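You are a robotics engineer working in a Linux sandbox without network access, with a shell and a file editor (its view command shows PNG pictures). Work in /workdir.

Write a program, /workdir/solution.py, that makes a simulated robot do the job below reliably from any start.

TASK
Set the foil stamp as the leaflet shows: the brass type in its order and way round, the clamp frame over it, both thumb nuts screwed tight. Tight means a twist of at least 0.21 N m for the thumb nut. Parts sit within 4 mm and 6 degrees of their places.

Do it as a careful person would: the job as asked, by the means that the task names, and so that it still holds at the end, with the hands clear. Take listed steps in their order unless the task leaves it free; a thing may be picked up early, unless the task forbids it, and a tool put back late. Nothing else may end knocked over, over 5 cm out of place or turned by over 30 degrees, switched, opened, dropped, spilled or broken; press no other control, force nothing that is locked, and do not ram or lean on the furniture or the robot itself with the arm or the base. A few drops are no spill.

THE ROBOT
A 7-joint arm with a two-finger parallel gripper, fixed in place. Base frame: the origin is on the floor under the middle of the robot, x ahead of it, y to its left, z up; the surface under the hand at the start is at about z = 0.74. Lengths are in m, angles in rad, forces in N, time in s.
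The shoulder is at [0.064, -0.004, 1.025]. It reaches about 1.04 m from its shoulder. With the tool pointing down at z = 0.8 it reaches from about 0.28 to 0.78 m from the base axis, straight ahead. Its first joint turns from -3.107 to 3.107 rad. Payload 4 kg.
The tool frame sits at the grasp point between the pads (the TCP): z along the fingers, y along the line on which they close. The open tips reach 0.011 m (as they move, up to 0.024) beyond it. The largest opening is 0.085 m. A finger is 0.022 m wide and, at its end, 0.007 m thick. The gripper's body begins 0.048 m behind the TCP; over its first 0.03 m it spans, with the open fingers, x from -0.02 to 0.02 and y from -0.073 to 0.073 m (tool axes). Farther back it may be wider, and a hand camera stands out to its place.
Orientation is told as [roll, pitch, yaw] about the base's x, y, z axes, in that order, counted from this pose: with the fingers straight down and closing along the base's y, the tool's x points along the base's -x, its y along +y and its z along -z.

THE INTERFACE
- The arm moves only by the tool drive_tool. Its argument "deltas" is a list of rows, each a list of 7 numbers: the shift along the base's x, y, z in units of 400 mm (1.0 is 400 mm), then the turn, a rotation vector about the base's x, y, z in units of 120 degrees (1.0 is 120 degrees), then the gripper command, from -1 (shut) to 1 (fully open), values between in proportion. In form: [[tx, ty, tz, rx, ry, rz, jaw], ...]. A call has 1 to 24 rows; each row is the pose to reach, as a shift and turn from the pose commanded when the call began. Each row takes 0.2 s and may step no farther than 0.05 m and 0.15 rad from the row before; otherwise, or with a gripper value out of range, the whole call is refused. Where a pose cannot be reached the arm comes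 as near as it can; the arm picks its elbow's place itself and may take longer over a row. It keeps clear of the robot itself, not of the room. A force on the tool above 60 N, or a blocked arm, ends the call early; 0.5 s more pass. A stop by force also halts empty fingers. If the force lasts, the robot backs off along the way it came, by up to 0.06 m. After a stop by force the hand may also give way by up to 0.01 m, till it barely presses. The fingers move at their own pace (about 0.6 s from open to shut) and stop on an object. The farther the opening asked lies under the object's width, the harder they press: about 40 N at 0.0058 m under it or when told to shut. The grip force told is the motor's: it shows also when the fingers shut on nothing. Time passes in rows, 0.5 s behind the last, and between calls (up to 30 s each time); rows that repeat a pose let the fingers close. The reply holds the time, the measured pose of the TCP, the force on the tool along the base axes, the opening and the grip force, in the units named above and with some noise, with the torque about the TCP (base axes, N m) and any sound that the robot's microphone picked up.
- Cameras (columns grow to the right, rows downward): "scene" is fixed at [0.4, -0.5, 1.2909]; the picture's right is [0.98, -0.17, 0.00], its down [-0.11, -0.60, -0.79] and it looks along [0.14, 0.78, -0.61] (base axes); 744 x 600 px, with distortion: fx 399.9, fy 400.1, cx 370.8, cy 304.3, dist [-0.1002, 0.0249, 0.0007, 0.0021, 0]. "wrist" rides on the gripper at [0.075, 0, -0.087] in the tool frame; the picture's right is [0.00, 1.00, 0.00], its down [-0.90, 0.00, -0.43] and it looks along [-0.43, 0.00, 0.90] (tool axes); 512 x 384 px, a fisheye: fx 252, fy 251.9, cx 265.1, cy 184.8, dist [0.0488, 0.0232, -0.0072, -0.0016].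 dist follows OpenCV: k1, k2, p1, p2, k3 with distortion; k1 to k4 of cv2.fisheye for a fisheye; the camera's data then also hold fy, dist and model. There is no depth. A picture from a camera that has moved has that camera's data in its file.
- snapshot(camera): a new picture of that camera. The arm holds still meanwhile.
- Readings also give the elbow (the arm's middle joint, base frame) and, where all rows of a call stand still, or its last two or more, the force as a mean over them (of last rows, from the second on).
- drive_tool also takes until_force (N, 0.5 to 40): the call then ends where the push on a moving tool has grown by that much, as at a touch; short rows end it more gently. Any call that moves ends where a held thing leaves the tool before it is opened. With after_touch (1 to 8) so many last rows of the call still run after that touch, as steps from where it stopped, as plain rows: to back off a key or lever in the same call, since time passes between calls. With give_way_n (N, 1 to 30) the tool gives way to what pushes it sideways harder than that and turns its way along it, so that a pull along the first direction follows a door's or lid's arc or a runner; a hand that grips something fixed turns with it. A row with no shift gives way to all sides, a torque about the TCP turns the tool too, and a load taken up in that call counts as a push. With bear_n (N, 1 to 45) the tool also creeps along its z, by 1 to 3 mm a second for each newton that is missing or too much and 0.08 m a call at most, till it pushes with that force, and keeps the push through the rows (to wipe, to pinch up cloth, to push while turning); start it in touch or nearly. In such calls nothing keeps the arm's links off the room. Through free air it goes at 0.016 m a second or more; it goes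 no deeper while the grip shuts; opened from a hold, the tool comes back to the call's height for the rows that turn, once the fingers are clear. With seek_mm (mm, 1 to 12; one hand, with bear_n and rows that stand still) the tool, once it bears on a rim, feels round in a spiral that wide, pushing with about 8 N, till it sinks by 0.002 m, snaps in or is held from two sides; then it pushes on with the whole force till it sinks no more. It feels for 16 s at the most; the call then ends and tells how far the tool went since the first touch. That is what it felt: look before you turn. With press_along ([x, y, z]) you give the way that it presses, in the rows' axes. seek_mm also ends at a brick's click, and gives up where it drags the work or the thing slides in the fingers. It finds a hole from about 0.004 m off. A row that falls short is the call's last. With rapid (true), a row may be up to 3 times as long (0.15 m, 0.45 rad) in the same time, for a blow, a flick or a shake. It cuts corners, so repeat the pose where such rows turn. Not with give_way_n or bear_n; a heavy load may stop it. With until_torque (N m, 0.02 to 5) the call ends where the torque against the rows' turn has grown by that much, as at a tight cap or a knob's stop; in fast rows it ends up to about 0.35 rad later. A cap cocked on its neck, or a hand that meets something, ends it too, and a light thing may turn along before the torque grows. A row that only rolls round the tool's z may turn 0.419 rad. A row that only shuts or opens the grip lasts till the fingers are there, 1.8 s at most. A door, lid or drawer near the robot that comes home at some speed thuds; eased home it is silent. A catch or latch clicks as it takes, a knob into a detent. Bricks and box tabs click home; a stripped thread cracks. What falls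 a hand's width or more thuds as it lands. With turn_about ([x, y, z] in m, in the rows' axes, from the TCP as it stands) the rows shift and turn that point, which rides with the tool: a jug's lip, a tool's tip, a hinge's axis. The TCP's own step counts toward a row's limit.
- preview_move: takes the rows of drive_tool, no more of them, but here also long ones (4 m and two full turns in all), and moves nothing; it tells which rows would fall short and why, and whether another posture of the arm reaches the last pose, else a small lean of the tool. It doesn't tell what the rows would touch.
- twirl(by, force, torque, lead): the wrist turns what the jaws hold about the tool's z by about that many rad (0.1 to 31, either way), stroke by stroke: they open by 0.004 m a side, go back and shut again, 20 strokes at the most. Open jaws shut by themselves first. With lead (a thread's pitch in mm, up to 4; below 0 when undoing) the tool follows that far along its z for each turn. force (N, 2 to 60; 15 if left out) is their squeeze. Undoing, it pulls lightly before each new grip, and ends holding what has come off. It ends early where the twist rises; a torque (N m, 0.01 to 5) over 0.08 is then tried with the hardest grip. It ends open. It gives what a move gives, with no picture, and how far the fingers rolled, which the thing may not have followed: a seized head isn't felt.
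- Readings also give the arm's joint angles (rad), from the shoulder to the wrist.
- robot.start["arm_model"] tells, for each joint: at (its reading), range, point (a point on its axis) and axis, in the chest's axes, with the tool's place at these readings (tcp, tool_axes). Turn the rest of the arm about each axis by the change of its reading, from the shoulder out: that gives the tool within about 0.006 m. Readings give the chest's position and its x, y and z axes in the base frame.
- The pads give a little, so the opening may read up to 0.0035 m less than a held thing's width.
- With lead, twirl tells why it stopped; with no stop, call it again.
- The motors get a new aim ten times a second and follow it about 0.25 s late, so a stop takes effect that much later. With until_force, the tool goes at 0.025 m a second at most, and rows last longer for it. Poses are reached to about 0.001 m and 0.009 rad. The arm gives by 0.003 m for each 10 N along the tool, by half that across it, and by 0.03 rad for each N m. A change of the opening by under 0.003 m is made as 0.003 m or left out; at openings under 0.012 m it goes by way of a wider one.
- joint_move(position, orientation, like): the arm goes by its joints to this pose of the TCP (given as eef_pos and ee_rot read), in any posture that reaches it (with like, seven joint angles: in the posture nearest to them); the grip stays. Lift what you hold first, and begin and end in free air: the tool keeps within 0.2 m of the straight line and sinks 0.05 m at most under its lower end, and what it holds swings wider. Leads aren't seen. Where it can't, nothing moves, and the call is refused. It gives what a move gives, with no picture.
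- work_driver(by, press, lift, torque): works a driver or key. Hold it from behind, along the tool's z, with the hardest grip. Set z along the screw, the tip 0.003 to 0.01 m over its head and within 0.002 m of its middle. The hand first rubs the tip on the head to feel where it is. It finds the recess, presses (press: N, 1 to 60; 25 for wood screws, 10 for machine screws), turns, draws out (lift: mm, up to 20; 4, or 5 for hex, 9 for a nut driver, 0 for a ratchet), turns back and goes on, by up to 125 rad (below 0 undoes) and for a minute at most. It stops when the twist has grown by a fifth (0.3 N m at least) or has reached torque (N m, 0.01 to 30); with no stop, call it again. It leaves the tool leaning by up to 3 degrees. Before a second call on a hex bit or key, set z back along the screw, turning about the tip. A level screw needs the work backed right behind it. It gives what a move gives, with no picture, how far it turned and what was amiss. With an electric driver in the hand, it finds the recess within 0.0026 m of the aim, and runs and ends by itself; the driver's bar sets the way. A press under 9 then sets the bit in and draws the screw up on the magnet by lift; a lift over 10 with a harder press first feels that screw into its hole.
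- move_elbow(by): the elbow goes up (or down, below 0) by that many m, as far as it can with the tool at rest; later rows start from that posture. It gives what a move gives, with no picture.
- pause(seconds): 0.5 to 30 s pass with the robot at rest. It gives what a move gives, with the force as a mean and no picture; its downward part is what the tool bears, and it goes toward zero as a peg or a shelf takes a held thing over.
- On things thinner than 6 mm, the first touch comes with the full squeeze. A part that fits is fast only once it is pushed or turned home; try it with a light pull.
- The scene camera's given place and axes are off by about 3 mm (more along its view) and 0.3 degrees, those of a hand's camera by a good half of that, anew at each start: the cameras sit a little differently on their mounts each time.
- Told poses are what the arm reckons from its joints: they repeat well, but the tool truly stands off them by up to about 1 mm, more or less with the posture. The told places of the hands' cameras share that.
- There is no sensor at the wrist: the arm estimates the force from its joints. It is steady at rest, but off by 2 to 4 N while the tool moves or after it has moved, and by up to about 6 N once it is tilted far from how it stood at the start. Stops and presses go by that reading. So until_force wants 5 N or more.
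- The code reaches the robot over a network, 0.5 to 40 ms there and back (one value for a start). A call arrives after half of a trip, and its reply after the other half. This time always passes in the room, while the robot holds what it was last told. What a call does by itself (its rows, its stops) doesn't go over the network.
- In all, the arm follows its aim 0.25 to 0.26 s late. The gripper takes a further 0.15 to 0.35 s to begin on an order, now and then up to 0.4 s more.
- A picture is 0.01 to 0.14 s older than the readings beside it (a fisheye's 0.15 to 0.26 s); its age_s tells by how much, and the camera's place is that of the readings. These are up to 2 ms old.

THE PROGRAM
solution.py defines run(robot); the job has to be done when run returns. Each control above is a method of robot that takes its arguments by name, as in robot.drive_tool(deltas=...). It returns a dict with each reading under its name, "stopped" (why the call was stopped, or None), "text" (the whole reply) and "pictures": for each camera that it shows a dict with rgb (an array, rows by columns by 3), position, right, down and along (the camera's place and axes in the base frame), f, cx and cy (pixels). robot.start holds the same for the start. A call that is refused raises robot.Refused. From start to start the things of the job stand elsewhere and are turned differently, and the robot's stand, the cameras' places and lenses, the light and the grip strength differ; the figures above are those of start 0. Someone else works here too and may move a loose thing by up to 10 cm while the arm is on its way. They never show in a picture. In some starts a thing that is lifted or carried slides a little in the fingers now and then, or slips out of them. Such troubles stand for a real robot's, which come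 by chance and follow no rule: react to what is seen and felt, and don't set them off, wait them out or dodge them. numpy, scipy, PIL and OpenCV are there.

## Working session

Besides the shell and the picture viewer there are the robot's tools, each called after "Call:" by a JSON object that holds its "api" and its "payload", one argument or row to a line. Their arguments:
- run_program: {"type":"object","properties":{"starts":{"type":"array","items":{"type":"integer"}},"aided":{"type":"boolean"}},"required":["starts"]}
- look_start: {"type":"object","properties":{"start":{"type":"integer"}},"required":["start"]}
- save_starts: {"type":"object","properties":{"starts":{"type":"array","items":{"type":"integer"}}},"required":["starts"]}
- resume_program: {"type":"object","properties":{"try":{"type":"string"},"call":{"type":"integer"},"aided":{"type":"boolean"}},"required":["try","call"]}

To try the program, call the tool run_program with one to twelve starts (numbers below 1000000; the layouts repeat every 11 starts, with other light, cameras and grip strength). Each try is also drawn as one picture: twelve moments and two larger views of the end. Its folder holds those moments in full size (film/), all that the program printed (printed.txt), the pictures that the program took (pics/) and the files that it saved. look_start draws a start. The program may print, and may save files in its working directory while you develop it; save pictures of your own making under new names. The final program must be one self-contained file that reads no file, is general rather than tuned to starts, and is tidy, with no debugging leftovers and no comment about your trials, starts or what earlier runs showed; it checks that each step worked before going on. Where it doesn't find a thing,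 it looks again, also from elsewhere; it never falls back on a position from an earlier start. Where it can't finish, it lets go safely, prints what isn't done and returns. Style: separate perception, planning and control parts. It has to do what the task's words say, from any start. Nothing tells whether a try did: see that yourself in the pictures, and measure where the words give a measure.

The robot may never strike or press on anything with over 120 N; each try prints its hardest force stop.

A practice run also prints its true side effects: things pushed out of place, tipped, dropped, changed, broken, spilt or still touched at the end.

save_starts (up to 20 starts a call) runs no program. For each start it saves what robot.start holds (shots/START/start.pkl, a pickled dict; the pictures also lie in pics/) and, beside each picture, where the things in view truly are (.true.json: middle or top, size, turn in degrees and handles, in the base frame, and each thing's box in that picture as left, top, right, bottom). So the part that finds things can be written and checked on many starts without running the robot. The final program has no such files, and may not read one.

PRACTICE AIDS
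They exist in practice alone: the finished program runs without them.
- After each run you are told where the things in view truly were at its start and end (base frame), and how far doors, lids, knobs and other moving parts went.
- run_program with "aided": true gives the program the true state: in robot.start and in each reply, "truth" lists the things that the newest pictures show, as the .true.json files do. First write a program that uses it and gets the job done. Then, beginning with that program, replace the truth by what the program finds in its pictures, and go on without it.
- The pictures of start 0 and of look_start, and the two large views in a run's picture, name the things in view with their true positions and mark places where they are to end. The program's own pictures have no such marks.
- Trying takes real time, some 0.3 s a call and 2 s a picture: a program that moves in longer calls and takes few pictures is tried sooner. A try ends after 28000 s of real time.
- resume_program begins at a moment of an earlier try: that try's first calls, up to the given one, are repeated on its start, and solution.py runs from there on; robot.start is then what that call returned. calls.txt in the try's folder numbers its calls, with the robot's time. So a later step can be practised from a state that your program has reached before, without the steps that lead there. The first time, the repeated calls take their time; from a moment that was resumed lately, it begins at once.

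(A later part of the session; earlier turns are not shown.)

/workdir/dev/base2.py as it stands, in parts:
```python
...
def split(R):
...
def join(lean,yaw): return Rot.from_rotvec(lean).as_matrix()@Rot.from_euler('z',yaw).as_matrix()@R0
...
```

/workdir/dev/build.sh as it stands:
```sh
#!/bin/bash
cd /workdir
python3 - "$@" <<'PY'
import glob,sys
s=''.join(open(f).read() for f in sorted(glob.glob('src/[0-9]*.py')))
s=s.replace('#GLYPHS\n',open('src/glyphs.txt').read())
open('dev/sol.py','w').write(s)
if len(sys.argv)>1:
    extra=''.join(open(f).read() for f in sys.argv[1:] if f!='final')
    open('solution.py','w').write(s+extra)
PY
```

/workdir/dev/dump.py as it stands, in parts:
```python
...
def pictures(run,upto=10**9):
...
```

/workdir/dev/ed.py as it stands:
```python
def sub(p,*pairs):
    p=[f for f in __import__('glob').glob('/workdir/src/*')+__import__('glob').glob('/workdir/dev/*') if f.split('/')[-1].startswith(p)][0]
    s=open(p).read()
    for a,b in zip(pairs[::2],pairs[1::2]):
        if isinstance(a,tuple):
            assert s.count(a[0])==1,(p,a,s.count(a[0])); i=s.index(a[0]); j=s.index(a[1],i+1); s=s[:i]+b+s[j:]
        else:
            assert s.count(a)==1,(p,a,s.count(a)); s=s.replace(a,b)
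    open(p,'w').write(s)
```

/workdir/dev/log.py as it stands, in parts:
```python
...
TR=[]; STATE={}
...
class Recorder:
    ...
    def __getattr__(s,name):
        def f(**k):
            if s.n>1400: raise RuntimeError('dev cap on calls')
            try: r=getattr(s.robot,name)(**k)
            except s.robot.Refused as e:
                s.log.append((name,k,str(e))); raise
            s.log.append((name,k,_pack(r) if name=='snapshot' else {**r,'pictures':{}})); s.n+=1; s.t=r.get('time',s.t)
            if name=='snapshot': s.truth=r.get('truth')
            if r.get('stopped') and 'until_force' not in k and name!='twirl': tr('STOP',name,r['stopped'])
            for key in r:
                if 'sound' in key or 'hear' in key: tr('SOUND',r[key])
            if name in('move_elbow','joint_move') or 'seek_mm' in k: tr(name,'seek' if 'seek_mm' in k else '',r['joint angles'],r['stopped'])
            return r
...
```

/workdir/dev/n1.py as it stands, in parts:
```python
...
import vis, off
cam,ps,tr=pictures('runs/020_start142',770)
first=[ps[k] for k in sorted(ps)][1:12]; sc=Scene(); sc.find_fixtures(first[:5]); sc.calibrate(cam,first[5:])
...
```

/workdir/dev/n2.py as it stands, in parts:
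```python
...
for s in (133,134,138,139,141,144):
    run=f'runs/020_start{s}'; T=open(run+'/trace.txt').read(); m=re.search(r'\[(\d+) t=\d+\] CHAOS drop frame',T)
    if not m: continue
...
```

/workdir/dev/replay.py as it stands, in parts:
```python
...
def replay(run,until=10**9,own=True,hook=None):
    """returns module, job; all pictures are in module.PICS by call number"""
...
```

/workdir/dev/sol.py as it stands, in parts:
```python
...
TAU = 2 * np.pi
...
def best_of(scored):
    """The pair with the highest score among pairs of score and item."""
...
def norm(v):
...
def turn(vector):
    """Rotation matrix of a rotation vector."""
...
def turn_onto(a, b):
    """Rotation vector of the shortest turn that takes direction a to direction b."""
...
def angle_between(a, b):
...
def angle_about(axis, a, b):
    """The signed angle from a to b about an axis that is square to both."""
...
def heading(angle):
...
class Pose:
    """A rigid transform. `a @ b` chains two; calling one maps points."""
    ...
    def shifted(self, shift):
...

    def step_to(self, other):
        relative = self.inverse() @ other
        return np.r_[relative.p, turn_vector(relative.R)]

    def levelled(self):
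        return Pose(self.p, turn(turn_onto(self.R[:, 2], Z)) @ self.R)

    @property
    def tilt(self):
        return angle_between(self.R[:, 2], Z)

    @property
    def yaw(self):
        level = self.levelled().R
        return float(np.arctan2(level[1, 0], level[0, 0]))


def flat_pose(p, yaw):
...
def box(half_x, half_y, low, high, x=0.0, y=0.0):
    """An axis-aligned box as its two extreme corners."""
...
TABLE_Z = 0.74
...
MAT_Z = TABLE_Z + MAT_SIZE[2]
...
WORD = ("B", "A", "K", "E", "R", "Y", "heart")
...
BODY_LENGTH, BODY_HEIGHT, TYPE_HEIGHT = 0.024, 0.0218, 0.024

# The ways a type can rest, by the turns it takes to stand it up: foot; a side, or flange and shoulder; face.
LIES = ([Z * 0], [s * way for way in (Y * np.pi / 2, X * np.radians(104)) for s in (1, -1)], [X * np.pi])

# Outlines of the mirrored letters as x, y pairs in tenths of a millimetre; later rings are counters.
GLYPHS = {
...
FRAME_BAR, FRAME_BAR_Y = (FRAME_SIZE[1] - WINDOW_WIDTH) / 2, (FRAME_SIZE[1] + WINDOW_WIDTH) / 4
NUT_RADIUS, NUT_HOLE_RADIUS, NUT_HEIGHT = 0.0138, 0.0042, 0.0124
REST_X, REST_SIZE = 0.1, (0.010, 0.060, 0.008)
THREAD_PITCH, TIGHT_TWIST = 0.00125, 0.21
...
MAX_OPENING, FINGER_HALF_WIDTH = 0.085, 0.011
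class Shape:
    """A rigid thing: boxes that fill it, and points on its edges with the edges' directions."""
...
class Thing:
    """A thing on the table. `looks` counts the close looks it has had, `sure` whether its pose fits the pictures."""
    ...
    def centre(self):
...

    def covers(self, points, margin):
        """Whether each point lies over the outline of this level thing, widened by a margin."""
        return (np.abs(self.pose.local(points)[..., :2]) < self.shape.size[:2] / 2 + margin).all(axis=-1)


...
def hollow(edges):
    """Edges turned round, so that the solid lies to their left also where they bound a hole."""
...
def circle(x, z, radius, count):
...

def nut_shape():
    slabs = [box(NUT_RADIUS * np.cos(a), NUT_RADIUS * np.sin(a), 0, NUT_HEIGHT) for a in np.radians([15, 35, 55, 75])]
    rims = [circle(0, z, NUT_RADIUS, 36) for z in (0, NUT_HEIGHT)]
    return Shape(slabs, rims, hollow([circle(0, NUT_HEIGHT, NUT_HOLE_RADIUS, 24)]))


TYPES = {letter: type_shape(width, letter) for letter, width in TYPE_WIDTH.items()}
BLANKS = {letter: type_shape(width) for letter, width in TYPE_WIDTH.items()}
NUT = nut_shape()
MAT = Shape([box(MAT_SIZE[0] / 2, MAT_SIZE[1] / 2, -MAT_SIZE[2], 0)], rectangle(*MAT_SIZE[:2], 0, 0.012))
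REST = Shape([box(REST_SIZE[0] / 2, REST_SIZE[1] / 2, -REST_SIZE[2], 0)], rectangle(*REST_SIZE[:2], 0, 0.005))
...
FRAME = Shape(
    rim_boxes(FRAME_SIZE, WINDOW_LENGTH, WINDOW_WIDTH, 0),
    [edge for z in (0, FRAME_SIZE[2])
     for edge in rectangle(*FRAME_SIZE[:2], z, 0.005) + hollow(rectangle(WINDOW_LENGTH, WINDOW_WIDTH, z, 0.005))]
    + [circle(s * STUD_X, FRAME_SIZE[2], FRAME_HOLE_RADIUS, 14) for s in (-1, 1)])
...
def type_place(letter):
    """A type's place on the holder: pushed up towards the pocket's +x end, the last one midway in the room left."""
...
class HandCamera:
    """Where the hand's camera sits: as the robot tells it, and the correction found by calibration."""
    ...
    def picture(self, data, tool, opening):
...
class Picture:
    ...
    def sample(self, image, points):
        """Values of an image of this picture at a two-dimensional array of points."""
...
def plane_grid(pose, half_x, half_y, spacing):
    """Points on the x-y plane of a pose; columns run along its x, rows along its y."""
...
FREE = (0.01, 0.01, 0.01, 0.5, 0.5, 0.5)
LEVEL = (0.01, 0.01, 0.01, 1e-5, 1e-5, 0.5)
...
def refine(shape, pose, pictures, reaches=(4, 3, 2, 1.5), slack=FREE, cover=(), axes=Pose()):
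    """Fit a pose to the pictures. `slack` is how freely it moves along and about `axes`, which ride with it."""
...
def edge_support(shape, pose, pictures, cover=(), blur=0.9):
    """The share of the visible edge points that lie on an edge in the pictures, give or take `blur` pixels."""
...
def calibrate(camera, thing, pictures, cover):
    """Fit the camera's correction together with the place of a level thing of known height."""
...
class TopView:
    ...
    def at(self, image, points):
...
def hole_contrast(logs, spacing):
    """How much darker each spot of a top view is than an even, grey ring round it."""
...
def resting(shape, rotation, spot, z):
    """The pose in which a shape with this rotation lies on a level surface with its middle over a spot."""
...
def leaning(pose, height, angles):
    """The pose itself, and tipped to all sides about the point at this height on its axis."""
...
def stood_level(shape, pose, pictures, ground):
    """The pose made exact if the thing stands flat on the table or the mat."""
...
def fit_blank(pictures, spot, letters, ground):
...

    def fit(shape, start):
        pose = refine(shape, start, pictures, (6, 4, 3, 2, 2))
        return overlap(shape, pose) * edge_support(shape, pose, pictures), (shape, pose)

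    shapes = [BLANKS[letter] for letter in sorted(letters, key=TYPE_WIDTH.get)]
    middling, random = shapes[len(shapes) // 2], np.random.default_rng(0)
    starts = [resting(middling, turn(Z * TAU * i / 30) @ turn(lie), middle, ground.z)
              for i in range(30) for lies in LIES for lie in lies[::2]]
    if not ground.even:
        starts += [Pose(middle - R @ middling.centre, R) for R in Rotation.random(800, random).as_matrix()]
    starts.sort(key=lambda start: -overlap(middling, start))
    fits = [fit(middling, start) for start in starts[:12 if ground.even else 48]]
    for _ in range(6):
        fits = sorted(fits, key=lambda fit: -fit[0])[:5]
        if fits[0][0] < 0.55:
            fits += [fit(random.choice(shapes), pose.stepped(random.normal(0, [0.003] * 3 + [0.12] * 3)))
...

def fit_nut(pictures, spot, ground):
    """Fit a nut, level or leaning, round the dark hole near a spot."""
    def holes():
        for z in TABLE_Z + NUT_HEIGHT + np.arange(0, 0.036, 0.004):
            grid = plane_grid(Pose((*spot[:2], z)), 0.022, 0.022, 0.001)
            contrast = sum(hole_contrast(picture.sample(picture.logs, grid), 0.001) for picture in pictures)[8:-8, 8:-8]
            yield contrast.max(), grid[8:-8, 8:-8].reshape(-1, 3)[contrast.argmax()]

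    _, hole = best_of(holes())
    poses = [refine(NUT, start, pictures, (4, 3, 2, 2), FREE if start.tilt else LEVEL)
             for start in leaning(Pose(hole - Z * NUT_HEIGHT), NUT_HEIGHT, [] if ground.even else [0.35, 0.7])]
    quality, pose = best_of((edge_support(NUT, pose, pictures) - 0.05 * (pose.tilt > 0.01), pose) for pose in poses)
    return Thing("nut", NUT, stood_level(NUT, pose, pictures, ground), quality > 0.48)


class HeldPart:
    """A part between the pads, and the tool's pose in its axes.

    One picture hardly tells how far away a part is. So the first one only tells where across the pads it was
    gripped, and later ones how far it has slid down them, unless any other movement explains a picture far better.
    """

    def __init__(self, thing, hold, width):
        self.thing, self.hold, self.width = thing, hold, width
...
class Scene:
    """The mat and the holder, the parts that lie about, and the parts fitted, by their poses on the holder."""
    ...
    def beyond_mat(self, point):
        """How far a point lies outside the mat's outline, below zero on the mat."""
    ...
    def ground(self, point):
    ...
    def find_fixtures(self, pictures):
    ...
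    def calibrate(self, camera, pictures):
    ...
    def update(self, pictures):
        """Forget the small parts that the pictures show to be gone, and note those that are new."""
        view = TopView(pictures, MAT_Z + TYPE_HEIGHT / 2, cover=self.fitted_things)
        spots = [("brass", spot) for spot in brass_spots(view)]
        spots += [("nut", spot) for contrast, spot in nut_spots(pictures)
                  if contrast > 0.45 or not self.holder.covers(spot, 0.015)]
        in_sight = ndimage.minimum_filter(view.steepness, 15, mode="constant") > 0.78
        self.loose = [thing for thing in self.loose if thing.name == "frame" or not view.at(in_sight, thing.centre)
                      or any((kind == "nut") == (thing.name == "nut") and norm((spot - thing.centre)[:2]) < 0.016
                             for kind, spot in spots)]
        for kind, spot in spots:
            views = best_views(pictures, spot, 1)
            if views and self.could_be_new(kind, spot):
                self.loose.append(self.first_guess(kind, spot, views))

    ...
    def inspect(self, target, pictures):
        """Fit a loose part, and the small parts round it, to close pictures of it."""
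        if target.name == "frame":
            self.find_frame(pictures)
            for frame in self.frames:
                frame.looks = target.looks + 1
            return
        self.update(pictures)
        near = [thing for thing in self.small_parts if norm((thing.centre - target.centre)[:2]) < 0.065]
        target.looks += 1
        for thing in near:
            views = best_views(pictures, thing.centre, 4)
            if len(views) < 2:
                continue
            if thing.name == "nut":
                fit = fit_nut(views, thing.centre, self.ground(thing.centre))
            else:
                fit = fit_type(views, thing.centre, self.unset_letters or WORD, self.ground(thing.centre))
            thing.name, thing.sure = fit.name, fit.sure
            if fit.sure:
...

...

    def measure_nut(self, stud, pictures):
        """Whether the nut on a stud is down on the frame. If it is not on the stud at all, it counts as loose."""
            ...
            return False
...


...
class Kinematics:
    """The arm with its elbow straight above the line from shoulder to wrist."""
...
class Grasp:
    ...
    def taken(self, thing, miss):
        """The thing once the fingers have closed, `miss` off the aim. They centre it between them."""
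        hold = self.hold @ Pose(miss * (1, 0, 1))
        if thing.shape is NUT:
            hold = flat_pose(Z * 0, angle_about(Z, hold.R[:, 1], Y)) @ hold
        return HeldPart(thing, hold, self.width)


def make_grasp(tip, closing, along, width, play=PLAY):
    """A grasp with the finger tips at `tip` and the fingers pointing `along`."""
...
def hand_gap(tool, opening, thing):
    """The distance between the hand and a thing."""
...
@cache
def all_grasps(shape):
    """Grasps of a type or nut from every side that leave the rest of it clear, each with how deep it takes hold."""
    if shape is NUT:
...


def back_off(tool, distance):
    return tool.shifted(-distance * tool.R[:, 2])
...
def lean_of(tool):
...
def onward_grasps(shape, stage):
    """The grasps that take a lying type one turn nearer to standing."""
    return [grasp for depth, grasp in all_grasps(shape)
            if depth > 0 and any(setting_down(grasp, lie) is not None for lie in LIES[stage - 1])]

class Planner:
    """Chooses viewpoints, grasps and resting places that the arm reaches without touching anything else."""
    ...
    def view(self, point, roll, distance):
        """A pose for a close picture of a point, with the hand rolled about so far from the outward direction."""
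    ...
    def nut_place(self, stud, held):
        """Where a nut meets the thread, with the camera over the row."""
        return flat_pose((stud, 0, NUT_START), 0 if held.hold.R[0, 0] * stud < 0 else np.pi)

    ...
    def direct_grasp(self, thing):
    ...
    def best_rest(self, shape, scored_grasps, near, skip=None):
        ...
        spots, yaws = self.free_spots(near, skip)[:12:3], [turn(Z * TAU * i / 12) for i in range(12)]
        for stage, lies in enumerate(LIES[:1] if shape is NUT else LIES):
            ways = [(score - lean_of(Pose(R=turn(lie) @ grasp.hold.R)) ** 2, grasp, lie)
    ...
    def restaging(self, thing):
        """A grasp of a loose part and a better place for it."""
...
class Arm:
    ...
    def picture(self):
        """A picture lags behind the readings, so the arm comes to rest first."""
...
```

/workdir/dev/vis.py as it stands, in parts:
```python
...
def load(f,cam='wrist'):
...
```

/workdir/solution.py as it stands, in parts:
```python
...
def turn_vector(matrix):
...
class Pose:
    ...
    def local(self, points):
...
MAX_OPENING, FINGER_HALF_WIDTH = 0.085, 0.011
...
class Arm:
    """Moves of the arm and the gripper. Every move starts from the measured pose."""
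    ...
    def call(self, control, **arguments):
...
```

```bash
cd /workdir && cat > dev/n8.py <<'EOF'
from dump import *
import vis, off
np.set_printoptions(suppress=True,precision=2,linewidth=200)
cam,ps,tr=pictures('runs/020_start142',770)
first=[ps[k] for k in sorted(ps)][1:12]; sc=Scene(); sc.find_fixtures(first[:5]); sc.calibrate(cam,first[5:])
q=[ps[k] for k in (745,748,751,754)]; up=[ps[k] for k in (688,692,697,701)]
def circ(r,z,n=36,h=False):
    e=[circle(0,z,r,n)]; return Shape([box(.0001,.0001,-.05,-.049)],[] if h else e,hollow(e) if h else ())
for name,r,z,h in (('hole',.0042,.7604,True),('disc top',.0138,.757,False),('collar',.0075,.7604,False)):
    best=[]
    for rr in np.arange(r-.001,r+.0011,.00025):
        s=circ(rr,0,36,h); p=refine(s,Pose((.591,-.0172,z)),q,(3,2,1.5,1.5),LEVEL); best.append((round(edge_support(s,p,q,blur=.5),2),round(rr*1e3,2),p.p*1e3))
    print(name,sorted(best,key=lambda b:-b[0])[:3])
for name,r,z,h in (('hole',.0042,.7524,True),('disc top',.0138,.7524,False)):
    best=[]
    for rr in np.arange(r-.001,r+.0011,.00025):
        s=circ(rr,0,36,h); p=refine(s,Pose((.497,-.1698,z)),up,(3,2,1.5,1.5),LEVEL); best.append((round(edge_support(s,p,up,blur=.5),2),round(rr*1e3,2),p.p*1e3))
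    print('up',name,sorted(best,key=lambda b:-b[0])[:3])
EOF
./py dev/n8.py | sed 's/np.float64//g'
```

```text
hole [((0.87), (3.95), array([590.87, -16.72, 761.17])), ((0.81), (3.7), array([590.88, -16.67, 761.19])), ((0.57), (4.2), array([590.85, -16.81, 760.98]))]
disc top [((0.81), (13.8), array([590.94, -16.69, 758.2 ])), ((0.72), (14.05), array([590.87, -16.66, 757.97])), ((0.62), (13.55), array([590.89, -16.75, 758.38]))]
collar [((0.41), (7.25), array([591.02, -16.78, 759.92])), ((0.4), (7.5), array([590.98, -16.79, 760.44])), ((0.38), (7.0), array([591.03, -16.8 , 759.28]))]
up hole [((0.9), (3.95), array([ 496.87, -169.62,  752.75])), ((0.71), (4.2), array([ 496.88, -169.63,  752.64])), ((0.69), (3.7), array([ 497.03, -169.64,  752.96]))]
up disc top [((0.77), (13.8), array([ 496.92, -169.6 ,  752.65])), ((0.66), (13.55), array([ 496.95, -169.64,  752.85])), ((0.63), (14.05), array([ 496.82, -169.58,  752.27]))]
```

```bash
cd /workdir && cat > dev/e14.py <<'EOF'
from ed import sub
sub('20_', ("# The ways a type can rest", "# Outlines of the mirrored"), '''# The ways a part can rest, by the turns it takes to stand it up: on its foot, on a side, upside down.
TYPE_LIES = ([Z * 0], [s * way for way in (Y * np.pi / 2, X * np.radians(104)) for s in (1, -1)], [X * np.pi])
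NUT_LIES = ([Z * 0], [heading(TAU * i / 12) * np.pi / 2 for i in range(12)], [X * np.pi])

''', "NUT_RADIUS, NUT_HOLE_RADIUS, NUT_HEIGHT = 0.0138, 0.0042, 0.0124\n", "NUT_RADIUS, NUT_HOLE_RADIUS, NUT_HEIGHT = 0.0138, 0.004, 0.0124\nCOLLAR_RADIUS, COLLAR_HEIGHT = 0.0075, 0.003\n",
("def nut_shape():", "TYPES = {"), '''def nut_shape():
    """A disc on a collar, with the origin under the collar."""
    slabs = [box(*NUT_RADIUS * heading(angle)[:2], COLLAR_HEIGHT, NUT_HEIGHT) for angle in np.radians([15, 35, 55, 75])]
    rims = [circle(0, z, NUT_RADIUS, 36) for z in (COLLAR_HEIGHT, NUT_HEIGHT)]
    rims += [circle(0, 0, radius, 24) for radius in (COLLAR_RADIUS, NUT_HOLE_RADIUS)]
    return Shape(slabs + [box(0.0053, 0.0053, 0, COLLAR_HEIGHT)], rims, hollow([circle(0, NUT_HEIGHT, NUT_HOLE_RADIUS, 24)]))


''')
sub('40_', "for lies in LIES for", "for lies in TYPE_LIES for",
("def fit_nut(", "class HeldPart"), '''def fit_nut(pictures, guess, ground):
    """Fit a nut near a guess: round its dark hole, either way up, level or leaning; or standing on its rim."""
    def holes():
        for z in TABLE_Z + NUT_HEIGHT + np.arange(0, 0.044, 0.004):
            grid = plane_grid(Pose((*guess.centre[:2], z)), 0.022, 0.022, 0.001)
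            contrast = sum(hole_contrast(picture.sample(picture.logs, grid), 0.001) for picture in pictures)[8:-8, 8:-8]
            yield contrast.max(), grid[8:-8, 8:-8].reshape(-1, 3)[contrast.argmax()]

    _, hole = best_of(holes())
    angles = [] if ground.even else [0.35, 0.7]
    starts = leaning(Pose(hole - Z * NUT_HEIGHT), NUT_HEIGHT, angles) + leaning(Pose(hole, turn(X * np.pi)), 0, angles)
    if guess.is_on_side:
        starts += [guess.pose.shifted((x, y, 0)) for x, y in itertools.product((-0.004, 0, 0.004), repeat=2)]
    poses = [refine(NUT, start, pictures, (4, 3, 2, 2), FREE if np.sin(start.tilt) > 0.01 else LEVEL) for start in starts]
    quality, pose = best_of((edge_support(NUT, pose, pictures) - 0.05 * (np.sin(pose.tilt) > 0.01), pose) for pose in poses)
    return Thing("nut", NUT, stood_level(NUT, pose, pictures, ground) if pose.tilt < 1 else pose, quality > 0.48)


''', "fit_nut(views, thing.centre,", "fit_nut(views, thing,",
'''        self.loose = [thing for thing in self.loose if thing.name == "frame" or not view.at(in_sight, thing.centre)
                      or any((kind == "nut") == (thing.name == "nut") and norm((spot - thing.centre)[:2]) < 0.016
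                             for kind, spot in spots)]
''', '''
        def is_gone(thing):
            if thing.name == "frame" or thing.name == "nut" and thing.is_on_side or not view.at(in_sight, thing.centre):
                return False
            return not any((kind == "nut") == (thing.name == "nut") and norm((spot - thing.centre)[:2]) < 0.016
                           for kind, spot in spots)

        self.loose = [thing for thing in self.loose if not is_gone(thing)]
''')
sub('20_', '''    def covers(self, points, margin):''', '''    @property
    def is_on_side(self):
        return abs(self.pose.R[2, 2]) < 0.5

    def covers(self, points, margin):''')
sub('50_', '''        hold = self.hold @ Pose(miss * (1, 0, 1))
        if thing.shape is NUT:
            hold = flat_pose(Z * 0, angle_about(Z, hold.R[:, 1], Y)) @ hold
        return HeldPart(thing, hold, self.width)
''', '''        return HeldPart(thing, self.hold @ Pose(miss * (1, 0, 1)), self.width)
''', "0 if held.hold.R[0, 0] * stud < 0 else np.pi)", "angle_about(Z, held.hold.R[:, 0], -stud * X))",
("@cache\ndef all_grasps", "def back_off"), '''@cache
def nut_grasps():
    """Grasps across a nut from every side. A leaning one is drawn back along the axis, to keep off the table."""
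    grasps = []
    for i, lean, depth in itertools.product(range(12), np.radians(range(-180, 180, 9)), (0.008, 0.005, 0.002, -0.001)):
        closing = heading(TAU * i / 12)
        along = turn(closing * lean) @ -Z
        tip = NUT.centre + along * depth + Z * 0.011 * np.sign(np.cos(lean)) * abs(np.sin(lean))
        if depth * np.sin(lean) ** 2 > 0.006 * abs(np.sin(lean)) - 0.0015:
            grasps.append((depth, make_grasp(tip, closing, along, 2 * NUT_RADIUS)))
    return grasps


@cache
def type_grasps(shape):
    """Grasps of a type from every side that leave the rest of it clear."""
    axes = ((Y, -Z, BODY_LENGTH, (0.002, 0.004, 0.0065)), (X, -Z, shape.size[0], [0.002]), (Z, X, TYPE_HEIGHT, [0.001]))
    thing, grasps = Thing("", shape, Pose()), []
    for side, (closing, way, width, raises), lean, depth in itertools.product(
            (1, -1), axes, np.radians(range(-180, 180, 9)), (0.005, 0.002, -0.001)):
        along = turn(side * closing * lean) @ way
        for raised in raises:
            grasp = make_grasp(shape.centre + along * depth + Z * raised, side * closing, along, width)
            if all(hand_gap(back_off(grasp.hold, back), width + 0.004, thing) > 0.0012 for back in (0, 0.01, 0.02)):
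                grasps.append((depth, grasp))
                break
    return grasps


def all_grasps(shape):
    """The grasps of a small part, each with how deep it takes hold."""
    return nut_grasps() if shape is NUT else type_grasps(shape)


def lies_of(shape):
    return NUT_LIES if shape is NUT else TYPE_LIES


''', '"""The grasps that take a lying type one turn nearer to standing."""', '"""The grasps that take a lying part one turn nearer to standing."""',
"for lie in LIES[stage - 1])]", "for lie in lies_of(shape)[stage - 1])]",
"enumerate(LIES[:1] if shape is NUT else LIES)", "enumerate(lies_of(shape))")
EOF
echo
```

```text
(no output)
```

```bash
cd /workdir && python3 - <<'EOF'
s=open('dev/e14.py').read()
i=s.index('    """Grasps across a nut from every side.'); j=s.index('    return grasps',i)
s=s[:i]+'''    """Grasps across a nut from every side. The fingers' lower corner stays off the surface that it may lie on."""
    grasps = []
    for i, lean, depth in itertools.product(range(12), np.radians(range(-180, 180, 9)), (0.005, 0.002)):
        closing = heading(TAU * i / 12)
        along = turn(closing * lean) @ -Z
        back = 0.0016 + FINGER_HALF_WIDTH * norm(along[:2]) - depth
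        tip = NUT.centre + (*0.008 * along[:2], -back * np.sign(along[2]))
        grasps.append((depth, make_grasp(tip, closing, along, 2 * NUT_RADIUS)))
'''+s[j:]
open('dev/e14.py','w').write(s)
EOF
./py dev/e14.py && dev/build.sh && cat > dev/p4.py <<'EOF'
import pickle,numpy as np,time,sys,collections
from sol import *
import off
np.set_printoptions(suppress=True,precision=2,linewidth=200)
start=pickle.load(open('runs/015_start5/log.pkl','rb'))[0][2]
kin=Kinematics(start); cam=HandCamera(); cam.mounts=[off.MOUNT]
sc=Scene(); sc.mat.pose=flat_pose((.622,-.1,.748),-np.pi/2); sc.holder.pose=flat_pose((.642,-.1,.748),-np.pi/2)
fr=Thing('frame',FRAME,flat_pose((.537,-.1,.756),-np.pi/2),True); sc.frame_rests=[Thing("rest", REST, fr.pose @ Pose(X * x)) for x in (-REST_X, REST_X)]
sc.fitted=[Thing(l,TYPES[l],type_place(l)) for l in WORD]+[Thing('frame',FRAME,Pose(Z*.013))]
pl=Planner(kin,cam,sc); rng=np.random.default_rng(int(sys.argv[1])); res=collections.defaultdict(list)
for it in range(int(sys.argv[2])):
    k=rng.integers(2)
    p=np.array([rng.uniform(.36,.76),rng.uniform(-.5,.5),0])
    if norm(p)>.86 or sc.holder.covers(p,.025) or any(r.covers(p,.02) for r in sc.frame_rests) or -.02<sc.beyond_mat(p)<.02: continue
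    th=Thing('nut',NUT,resting(NUT,turn(X*np.pi*k),p,sc.ground(p).z),True); sc.loose=[th]; n=0; tm=0; seq=[]
    while n<5 and not (th.pose.tilt<.01 and pl.direct_grasp(th)):
        t=time.time(); plan=pl.restaging(th); tm=max(tm,time.time()-t)
        if plan is None: n=-n-1; break
        l0=lean_of(th.pose@plan[0].hold); r=plan[1]; lie=min((l for ls in NUT_LIES for l in ls),key=lambda l:angle_between(turn(l)[2],r.R[2]))
        Rn=turn(turn_onto(r.R@turn(lie)[2],Z))@r.R
        th.pose=resting(NUT,Rn,r(NUT.centre),MAT_Z); n+=1; seq.append((round(np.degrees(r.tilt)),round(np.degrees(l0)),round(np.degrees(lean_of(r@plan[0].hold))),round((r@plan[0].hold).R[2,1],2)))
    res[k].append(n)
    if k or n: print(k,p[:2],round(norm(p),3),n,round(tm,1),seq)
for k in sorted(res): print(k,collections.Counter(res[k]))
EOF
./py dev/p4.py 0 50 | sed 's/np.float64//g'
```

```text
1 [0.37 0.31] 0.482 2 1.3 [(98, 45, 37, (-0.0)), (17, 27, 46, (0.0))]
1 [0.6  0.23] 0.645 2 1.4 [(98, 45, 37, (-0.0)), (17, 27, 46, (-0.0))]
1 [0.58 0.44] 0.723 2 1.0 [(98, 45, 37, (-0.0)), (17, 27, 46, (0.0))]
1 [0.37 0.23] 0.438 2 1.2 [(98, 45, 37, (0.0)), (17, 27, 46, (-0.0))]
1 [0.71 0.04] 0.706 2 3.5 [(107, 36, 37, (0.0)), (17, 27, 46, (-0.0))]
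1 [ 0.52 -0.36] 0.632 2 2.1 [(98, 45, 37, (0.0)), (17, 27, 46, (0.0))]
1 [ 0.5  -0.11] 0.507 2 5.2 [(98, 45, 37, (-0.0)), (17, 27, 46, (0.0))]
1 [0.39 0.33] 0.515 2 1.3 [(98, 45, 37, (-0.0)), (17, 27, 46, (0.0))]
1 [ 0.38 -0.16] 0.417 2 3.7 [(98, 45, 37, (-0.0)), (17, 27, 46, (-0.0))]
1 [0.54 0.3 ] 0.616 2 1.4 [(98, 45, 37, (-0.0)), (17, 27, 46, (0.0))]
1 [ 0.44 -0.41] 0.6 2 2.0 [(98, 45, 37, (0.0)), (17, 27, 46, (0.0))]
1 [0.44 0.44] 0.624 2 1.1 [(98, 45, 37, (-0.0)), (17, 27, 46, (0.0))]
1 [ 0.51 -0.39] 0.642 2 2.0 [(98, 45, 37, (0.0)), (17, 27, 46, (0.0))]
1 [ 0.73 -0.06] 0.733 2 5.2 [(98, 45, 37, (0.0)), (17, 27, 46, (0.0))]
1 [ 0.74 -0.  ] 0.742 2 3.3 [(98, 45, 37, (-0.0)), (17, 27, 46, (0.0))]
0 [0.61 0.5 ] 0.784 1 0.3 [(0, 9, 9, (0.0))]
1 [0.56 0.03] 0.56 2 3.8 [(98, 45, 37, (0.0)), (17, 27, 46, (0.0))]
0 [0.64 0.43] 0.776 1 0.3 [(0, 9, 9, (0.0))]
1 [0.41 0.23] 0.466 2 1.3 [(98, 45, 37, (0.0)), (17, 27, 46, (-0.0))]
1 [0.71 0.48] 0.854 2 0.8 [(98, 45, 37, (0.0)), (17, 18, 55, (-0.0))]
1 [0.42 0.47] 0.632 2 1.1 [(98, 45, 37, (-0.0)), (17, 27, 46, (0.0))]
1 [0.72 0.32] 0.785 2 1.1 [(98, 45, 37, (-0.0)), (17, 27, 46, (-0.0))]
1 [0.38 0.23] 0.442 2 1.2 [(98, 45, 37, (0.0)), (17, 27, 46, (-0.0))]
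1 [0.37 0.26] 0.448 2 1.3 [(98, 45, 37, (-0.0)), (17, 27, 46, (0.0))]
1 [0.53 0.47] 0.707 2 1.1 [(98, 45, 37, (-0.0)), (17, 27, 46, (0.0))]
0 Counter({0: 14, 1: 2})
1 Counter({2: 23})
```

```bash
cd /workdir && cat > dev/rg.py <<'EOF'
import sys,re
from replay import *
run=sys.argv[1]; m,j=replay(run,own=False); old=open(run+'/trace.txt').read().split('\n')
open('/tmp/rg_%s.txt'%os.path.basename(run),'w').write('\n'.join(m.TR))
def sup(T,key): return [float(x) for l in T if key in l for x in re.findall(r'sup (\S+)',l)]
def err(T,key): return np.abs(np.array([np.array(x.split(),float) for l in T if key in l for x in re.findall(r'err\[([^\]]*)\]',l)]+[[0,0,0]])).max(axis=0)
print(os.path.basename(run),m.TR[-1],'/',old[-2])
for key in ('examine nut','confirm nut','look_in_hand nut'): print('  ',key,sup(old,key),err(old,key),'->',sup(m.TR,key),err(m.TR,key))
print('  ',[l.split()[3:5] for l in old if 'measure_nut' in l],[l.split()[3:5] for l in m.TR if 'measure_nut' in l])
EOF
ls -d runs/021_* | xargs -P2 -n1 ./py dev/rg.py 2>&1 | grep -v "^Trouble\|^The stamp" | cut -c1-200
```

```text
021_start201 [429 t=799] diverged at 430: drive_tool vs pause / [490 t=1085] cpu 26
   examine nut [] [0.2 0.7 0.7] -> [] [0.1 0.6 0.7]
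   confirm nut [0.86, 0.82, 0.8] [0.5 0.2 0.6] -> [0.87] [0.2 0.2 0.2]
   look_in_hand nut [0.77, 0.77, 0.81, 0.7, 0.8, 0.75] [0.5 1.3 0.4] -> [0.86, 0.82] [0.2 0.6 0.3]
   [['True', '19.013339553830917'], ['True', '18.827047953269354']] [['True', '19.17873143727961']]
021_start200 [353 t=494] diverged at 354: drive_tool vs pause / [529 t=1133] cpu 26
   examine nut [] [194.5 220.7   8.2] -> [] [194.5 220.7   8.2]
   confirm nut [0.8, 0.79] [1.2 0.5 0.2] -> [] [0 0 0]
   look_in_hand nut [0.81, 0.71, 0.75, 0.77, 0.77, 0.77] [1.4 1.3 0.4] -> [] [0 0 0]
   [['True', '18.847365615907602'], ['True', '18.628598176152057']] []
021_start202 [136 t=206] diverged at 137: drive_tool vs pause / [594 t=1228] cpu 34
   examine nut [] [0.8 0.6 0.2] -> [] [0 0 0]
   confirm nut [0.83, 0.87, 0.84] [0.8 0.6 0.2] -> [] [0 0 0]
   look_in_hand nut [0.78, 0.77, 0.74, 0.8, 0.75] [0.9 0.7 0.6] -> [] [0 0 0]
   [['True', '18.680113393294125'], ['True', '18.70041002852791']] []
021_start203 [438 t=609] diverged at 439: drive_tool vs pause / [512 t=1109] cpu 29
   examine nut [] [0.2 0.3 0.2] -> [] [0.2 0.2 0.2]
   confirm nut [0.86, 0.84] [0.7 0.3 0.2] -> [] [0 0 0]
   look_in_hand nut [0.84, 0.73, 0.79, 0.74] [1.  1.1 0.7] -> [] [0 0 0]
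   [['True', '18.769880323313313'], ['True', '19.056943968574863']] []
021_start204 [446 t=828] diverged at 447: drive_tool vs pause / [482 t=1075] cpu 26
   examine nut [] [0.6 0.6 0.2] -> [] [0.6 0.6 0.2]
   confirm nut [0.8, 0.83] [0.2 0.4 0.2] -> [0.86] [0.1 0.3 0.2]
   look_in_hand nut [0.82, 0.74, 0.78, 0.75] [0.3 1.  0.3] -> [0.86, 0.83] [0.3 0.9 0.3]
   [['True', '18.4'], ['True', '18.758048404359783']] [['True', '18.517475142901073']]
021_start205 [550 t=1171] cpu 34 / [550 t=1171] cpu 32
   examine nut [] [0.5 0.3 0.2] -> [] [0.4 0.3 0.2]
   confirm nut [0.82, 0.79] [0.4 0.5 0.2] -> [0.89, 0.85] [0.4 0.6 0.2]
   look_in_hand nut [0.69, 0.75, 0.75, 0.68] [0.7 1.  0.4] -> [0.71, 0.87, 0.9, 0.79] [0.7 1.  0.5]
   [['True', '18.438034638614432'], ['True', '18.4']] [['True', '18.54823050196381'], ['True', '18.429189615329047']]
021_start206 [439 t=798] diverged at 440: drive_tool vs pause / [475 t=1047] cpu 24
   examine nut [] [1.1 0.4 0.2] -> [] [1.1 0.4 0.2]
   confirm nut [0.75, 0.85] [1.4 0.8 0.2] -> [0.77] [0.  0.8 0.2]
   look_in_hand nut [0.81, 0.8, 0.8, 0.67] [1.5 1.3 0.6] -> [0.87, 0.88] [1.  1.2 0.7]
   [['True', '18.563583426774805'], ['True', '18.4']] [['True', '18.456861715002972']]
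021_start207 [514 t=908] diverged at 515: drive_tool vs pause / [548 t=1154] cpu 32
   examine nut [] [0.2 0.6 0.2] -> [] [0.3 0.6 0.2]
   confirm nut [0.73, 0.62] [0.3 0.9 0.2] -> [0.81] [0.1 0.3 0.2]
   look_in_hand nut [0.73, 0.62, 0.64, 0.69] [0.1 0.6 0.2] -> [0.83, 0.77] [0.1 0.4 0.2]
   [['True', '18.650536904328217'], ['True', '18.738135684343185']] [['True', '18.842560665321017']]
021_start208 [449 t=815] diverged at 450: drive_tool vs twirl / [468 t=1048] cpu 27
   examine nut [] [0.4 0.1 0.2] -> [] [0.3 0.1 0.2]
   confirm nut [0.81, 0.76] [0.2 0.3 0.2] -> [0.9, 0.81] [0.3 0.2 0.2]
   look_in_hand nut [0.75, 0.7, 0.72, 0.68] [0.6 0.5 0.7] -> [0.89, 0.78, 0.79, 0.77] [0.5 0.6 0.7]
   [['True', '18.679491047511764'], ['True', '18.60749330680937']] [['True', '18.787391114407725']]
021_start209 [488 t=1069] cpu 29 / [488 t=1069] cpu 27
   examine nut [] [0.7 0.7 0.2] -> [] [0.7 0.7 0.2]
   confirm nut [0.83, 0.87] [0.7 0.9 0.2] -> [0.9, 0.87] [0.7 0.9 0.2]
   look_in_hand nut [0.81, 0.76, 0.77, 0.74] [1.5 0.8 1.1] -> [0.93, 0.82, 0.83, 0.81] [1.4 0.7 1. ]
   [['True', '18.546933810921225'], ['True', '18.603597448554726']] [['True', '18.65503384942976'], ['True', '18.695351995281932']]
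021_start210 [394 t=537] diverged at 395: drive_tool vs twirl / [460 t=1020] cpu 24
   examine nut [] [0.5 0.5 0.2] -> [] [0.5 0.5 0.2]
   confirm nut [0.72, 0.76] [0.5 0.6 0.2] -> [0.79] [0.5 0.3 0.2]
   look_in_hand nut [0.72, 0.67, 0.75, 0.67] [1.  1.  0.6] -> [0.85, 0.8] [0.9 0.4 0.4]
   [['True', '18.503145701892226'], ['True', '18.52244085020708']] []
```

```bash
cd /workdir && cat > dev/chaos.py <<'EOF'

# ---- development only: let go of held parts on the way over the holder, to exercise the recovery ----
MOST_MISHAPS=6
CH=dict(per_row=.14,frame=.25,most=2)
_drive=Arm.drive
def _chaos(a,path,**o):
    j=STATE.get('job')
    if 'rng' not in STATE: STATE['rng']=np.random.default_rng(int(a.robot.start['pictures']['wrist']['cx']*1000)+int(a.robot.start['pictures']['wrist']['f']*10)); STATE['drops']=[]
    r=STATE['rng']
    if j and j.held and a.opening==0 and not o and len(path)>3 and j.scene.holder.covers(path[-1].p,.01) and norm((path[-1].p-a.pose.p)[:2])>.02:
        n=j.held.thing.name; d=STATE['drops']
        over=[i for i in range(1,len(path)) if j.scene.holder.covers(path[i].p,.008) and norm((path[i].p-path[i-1].p)[:2])>.001]
        if over and n!='B' and n not in d and len(d)<CH['most'] and r.random()<CH.get(n,CH['per_row']*len(over)):
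            d.append(n); k=int(r.choice(over)); first=max(0,k-10)
            if first and not _drive(a,path[:first]): return False
            origin=a.pose; wide=2*(j.held.width+.014)/MAX_OPENING-1
            rows=[[*(p.p-origin.p)/.4,*turn_vector(p.R@origin.R.T)/np.radians(120),wide if i>=k else -1] for i,p in enumerate(path) if first<=i<k+3]
            a.reading=a.call('drive_tool',deltas=np.array(rows).tolist())
            tr('CHAOS drop',n,j.scene.holder.pose.local(path[k].p)*1e3)
            a.opening=j.held.width+.014; _drive(a,[a.pose.shifted(Z*.03)]); a.opening=0; _drive(a,[a.pose])
            a.reading={**a.reading,'stopped':'chaos'}
            return False
    return _drive(a,path,**o)
Arm.drive=_chaos
EOF
sed -i 's/s.n>1400/s.n>1000/' dev/log.py; sed -i 's/for _ in range(6):\n        fits/XX/' src/40_finding.py; dev/build.sh final dev/log.py dev/chaos.py && python3 -c "import ast;ast.parse(open('solution.py').read())"
```

```text
(no output)
```

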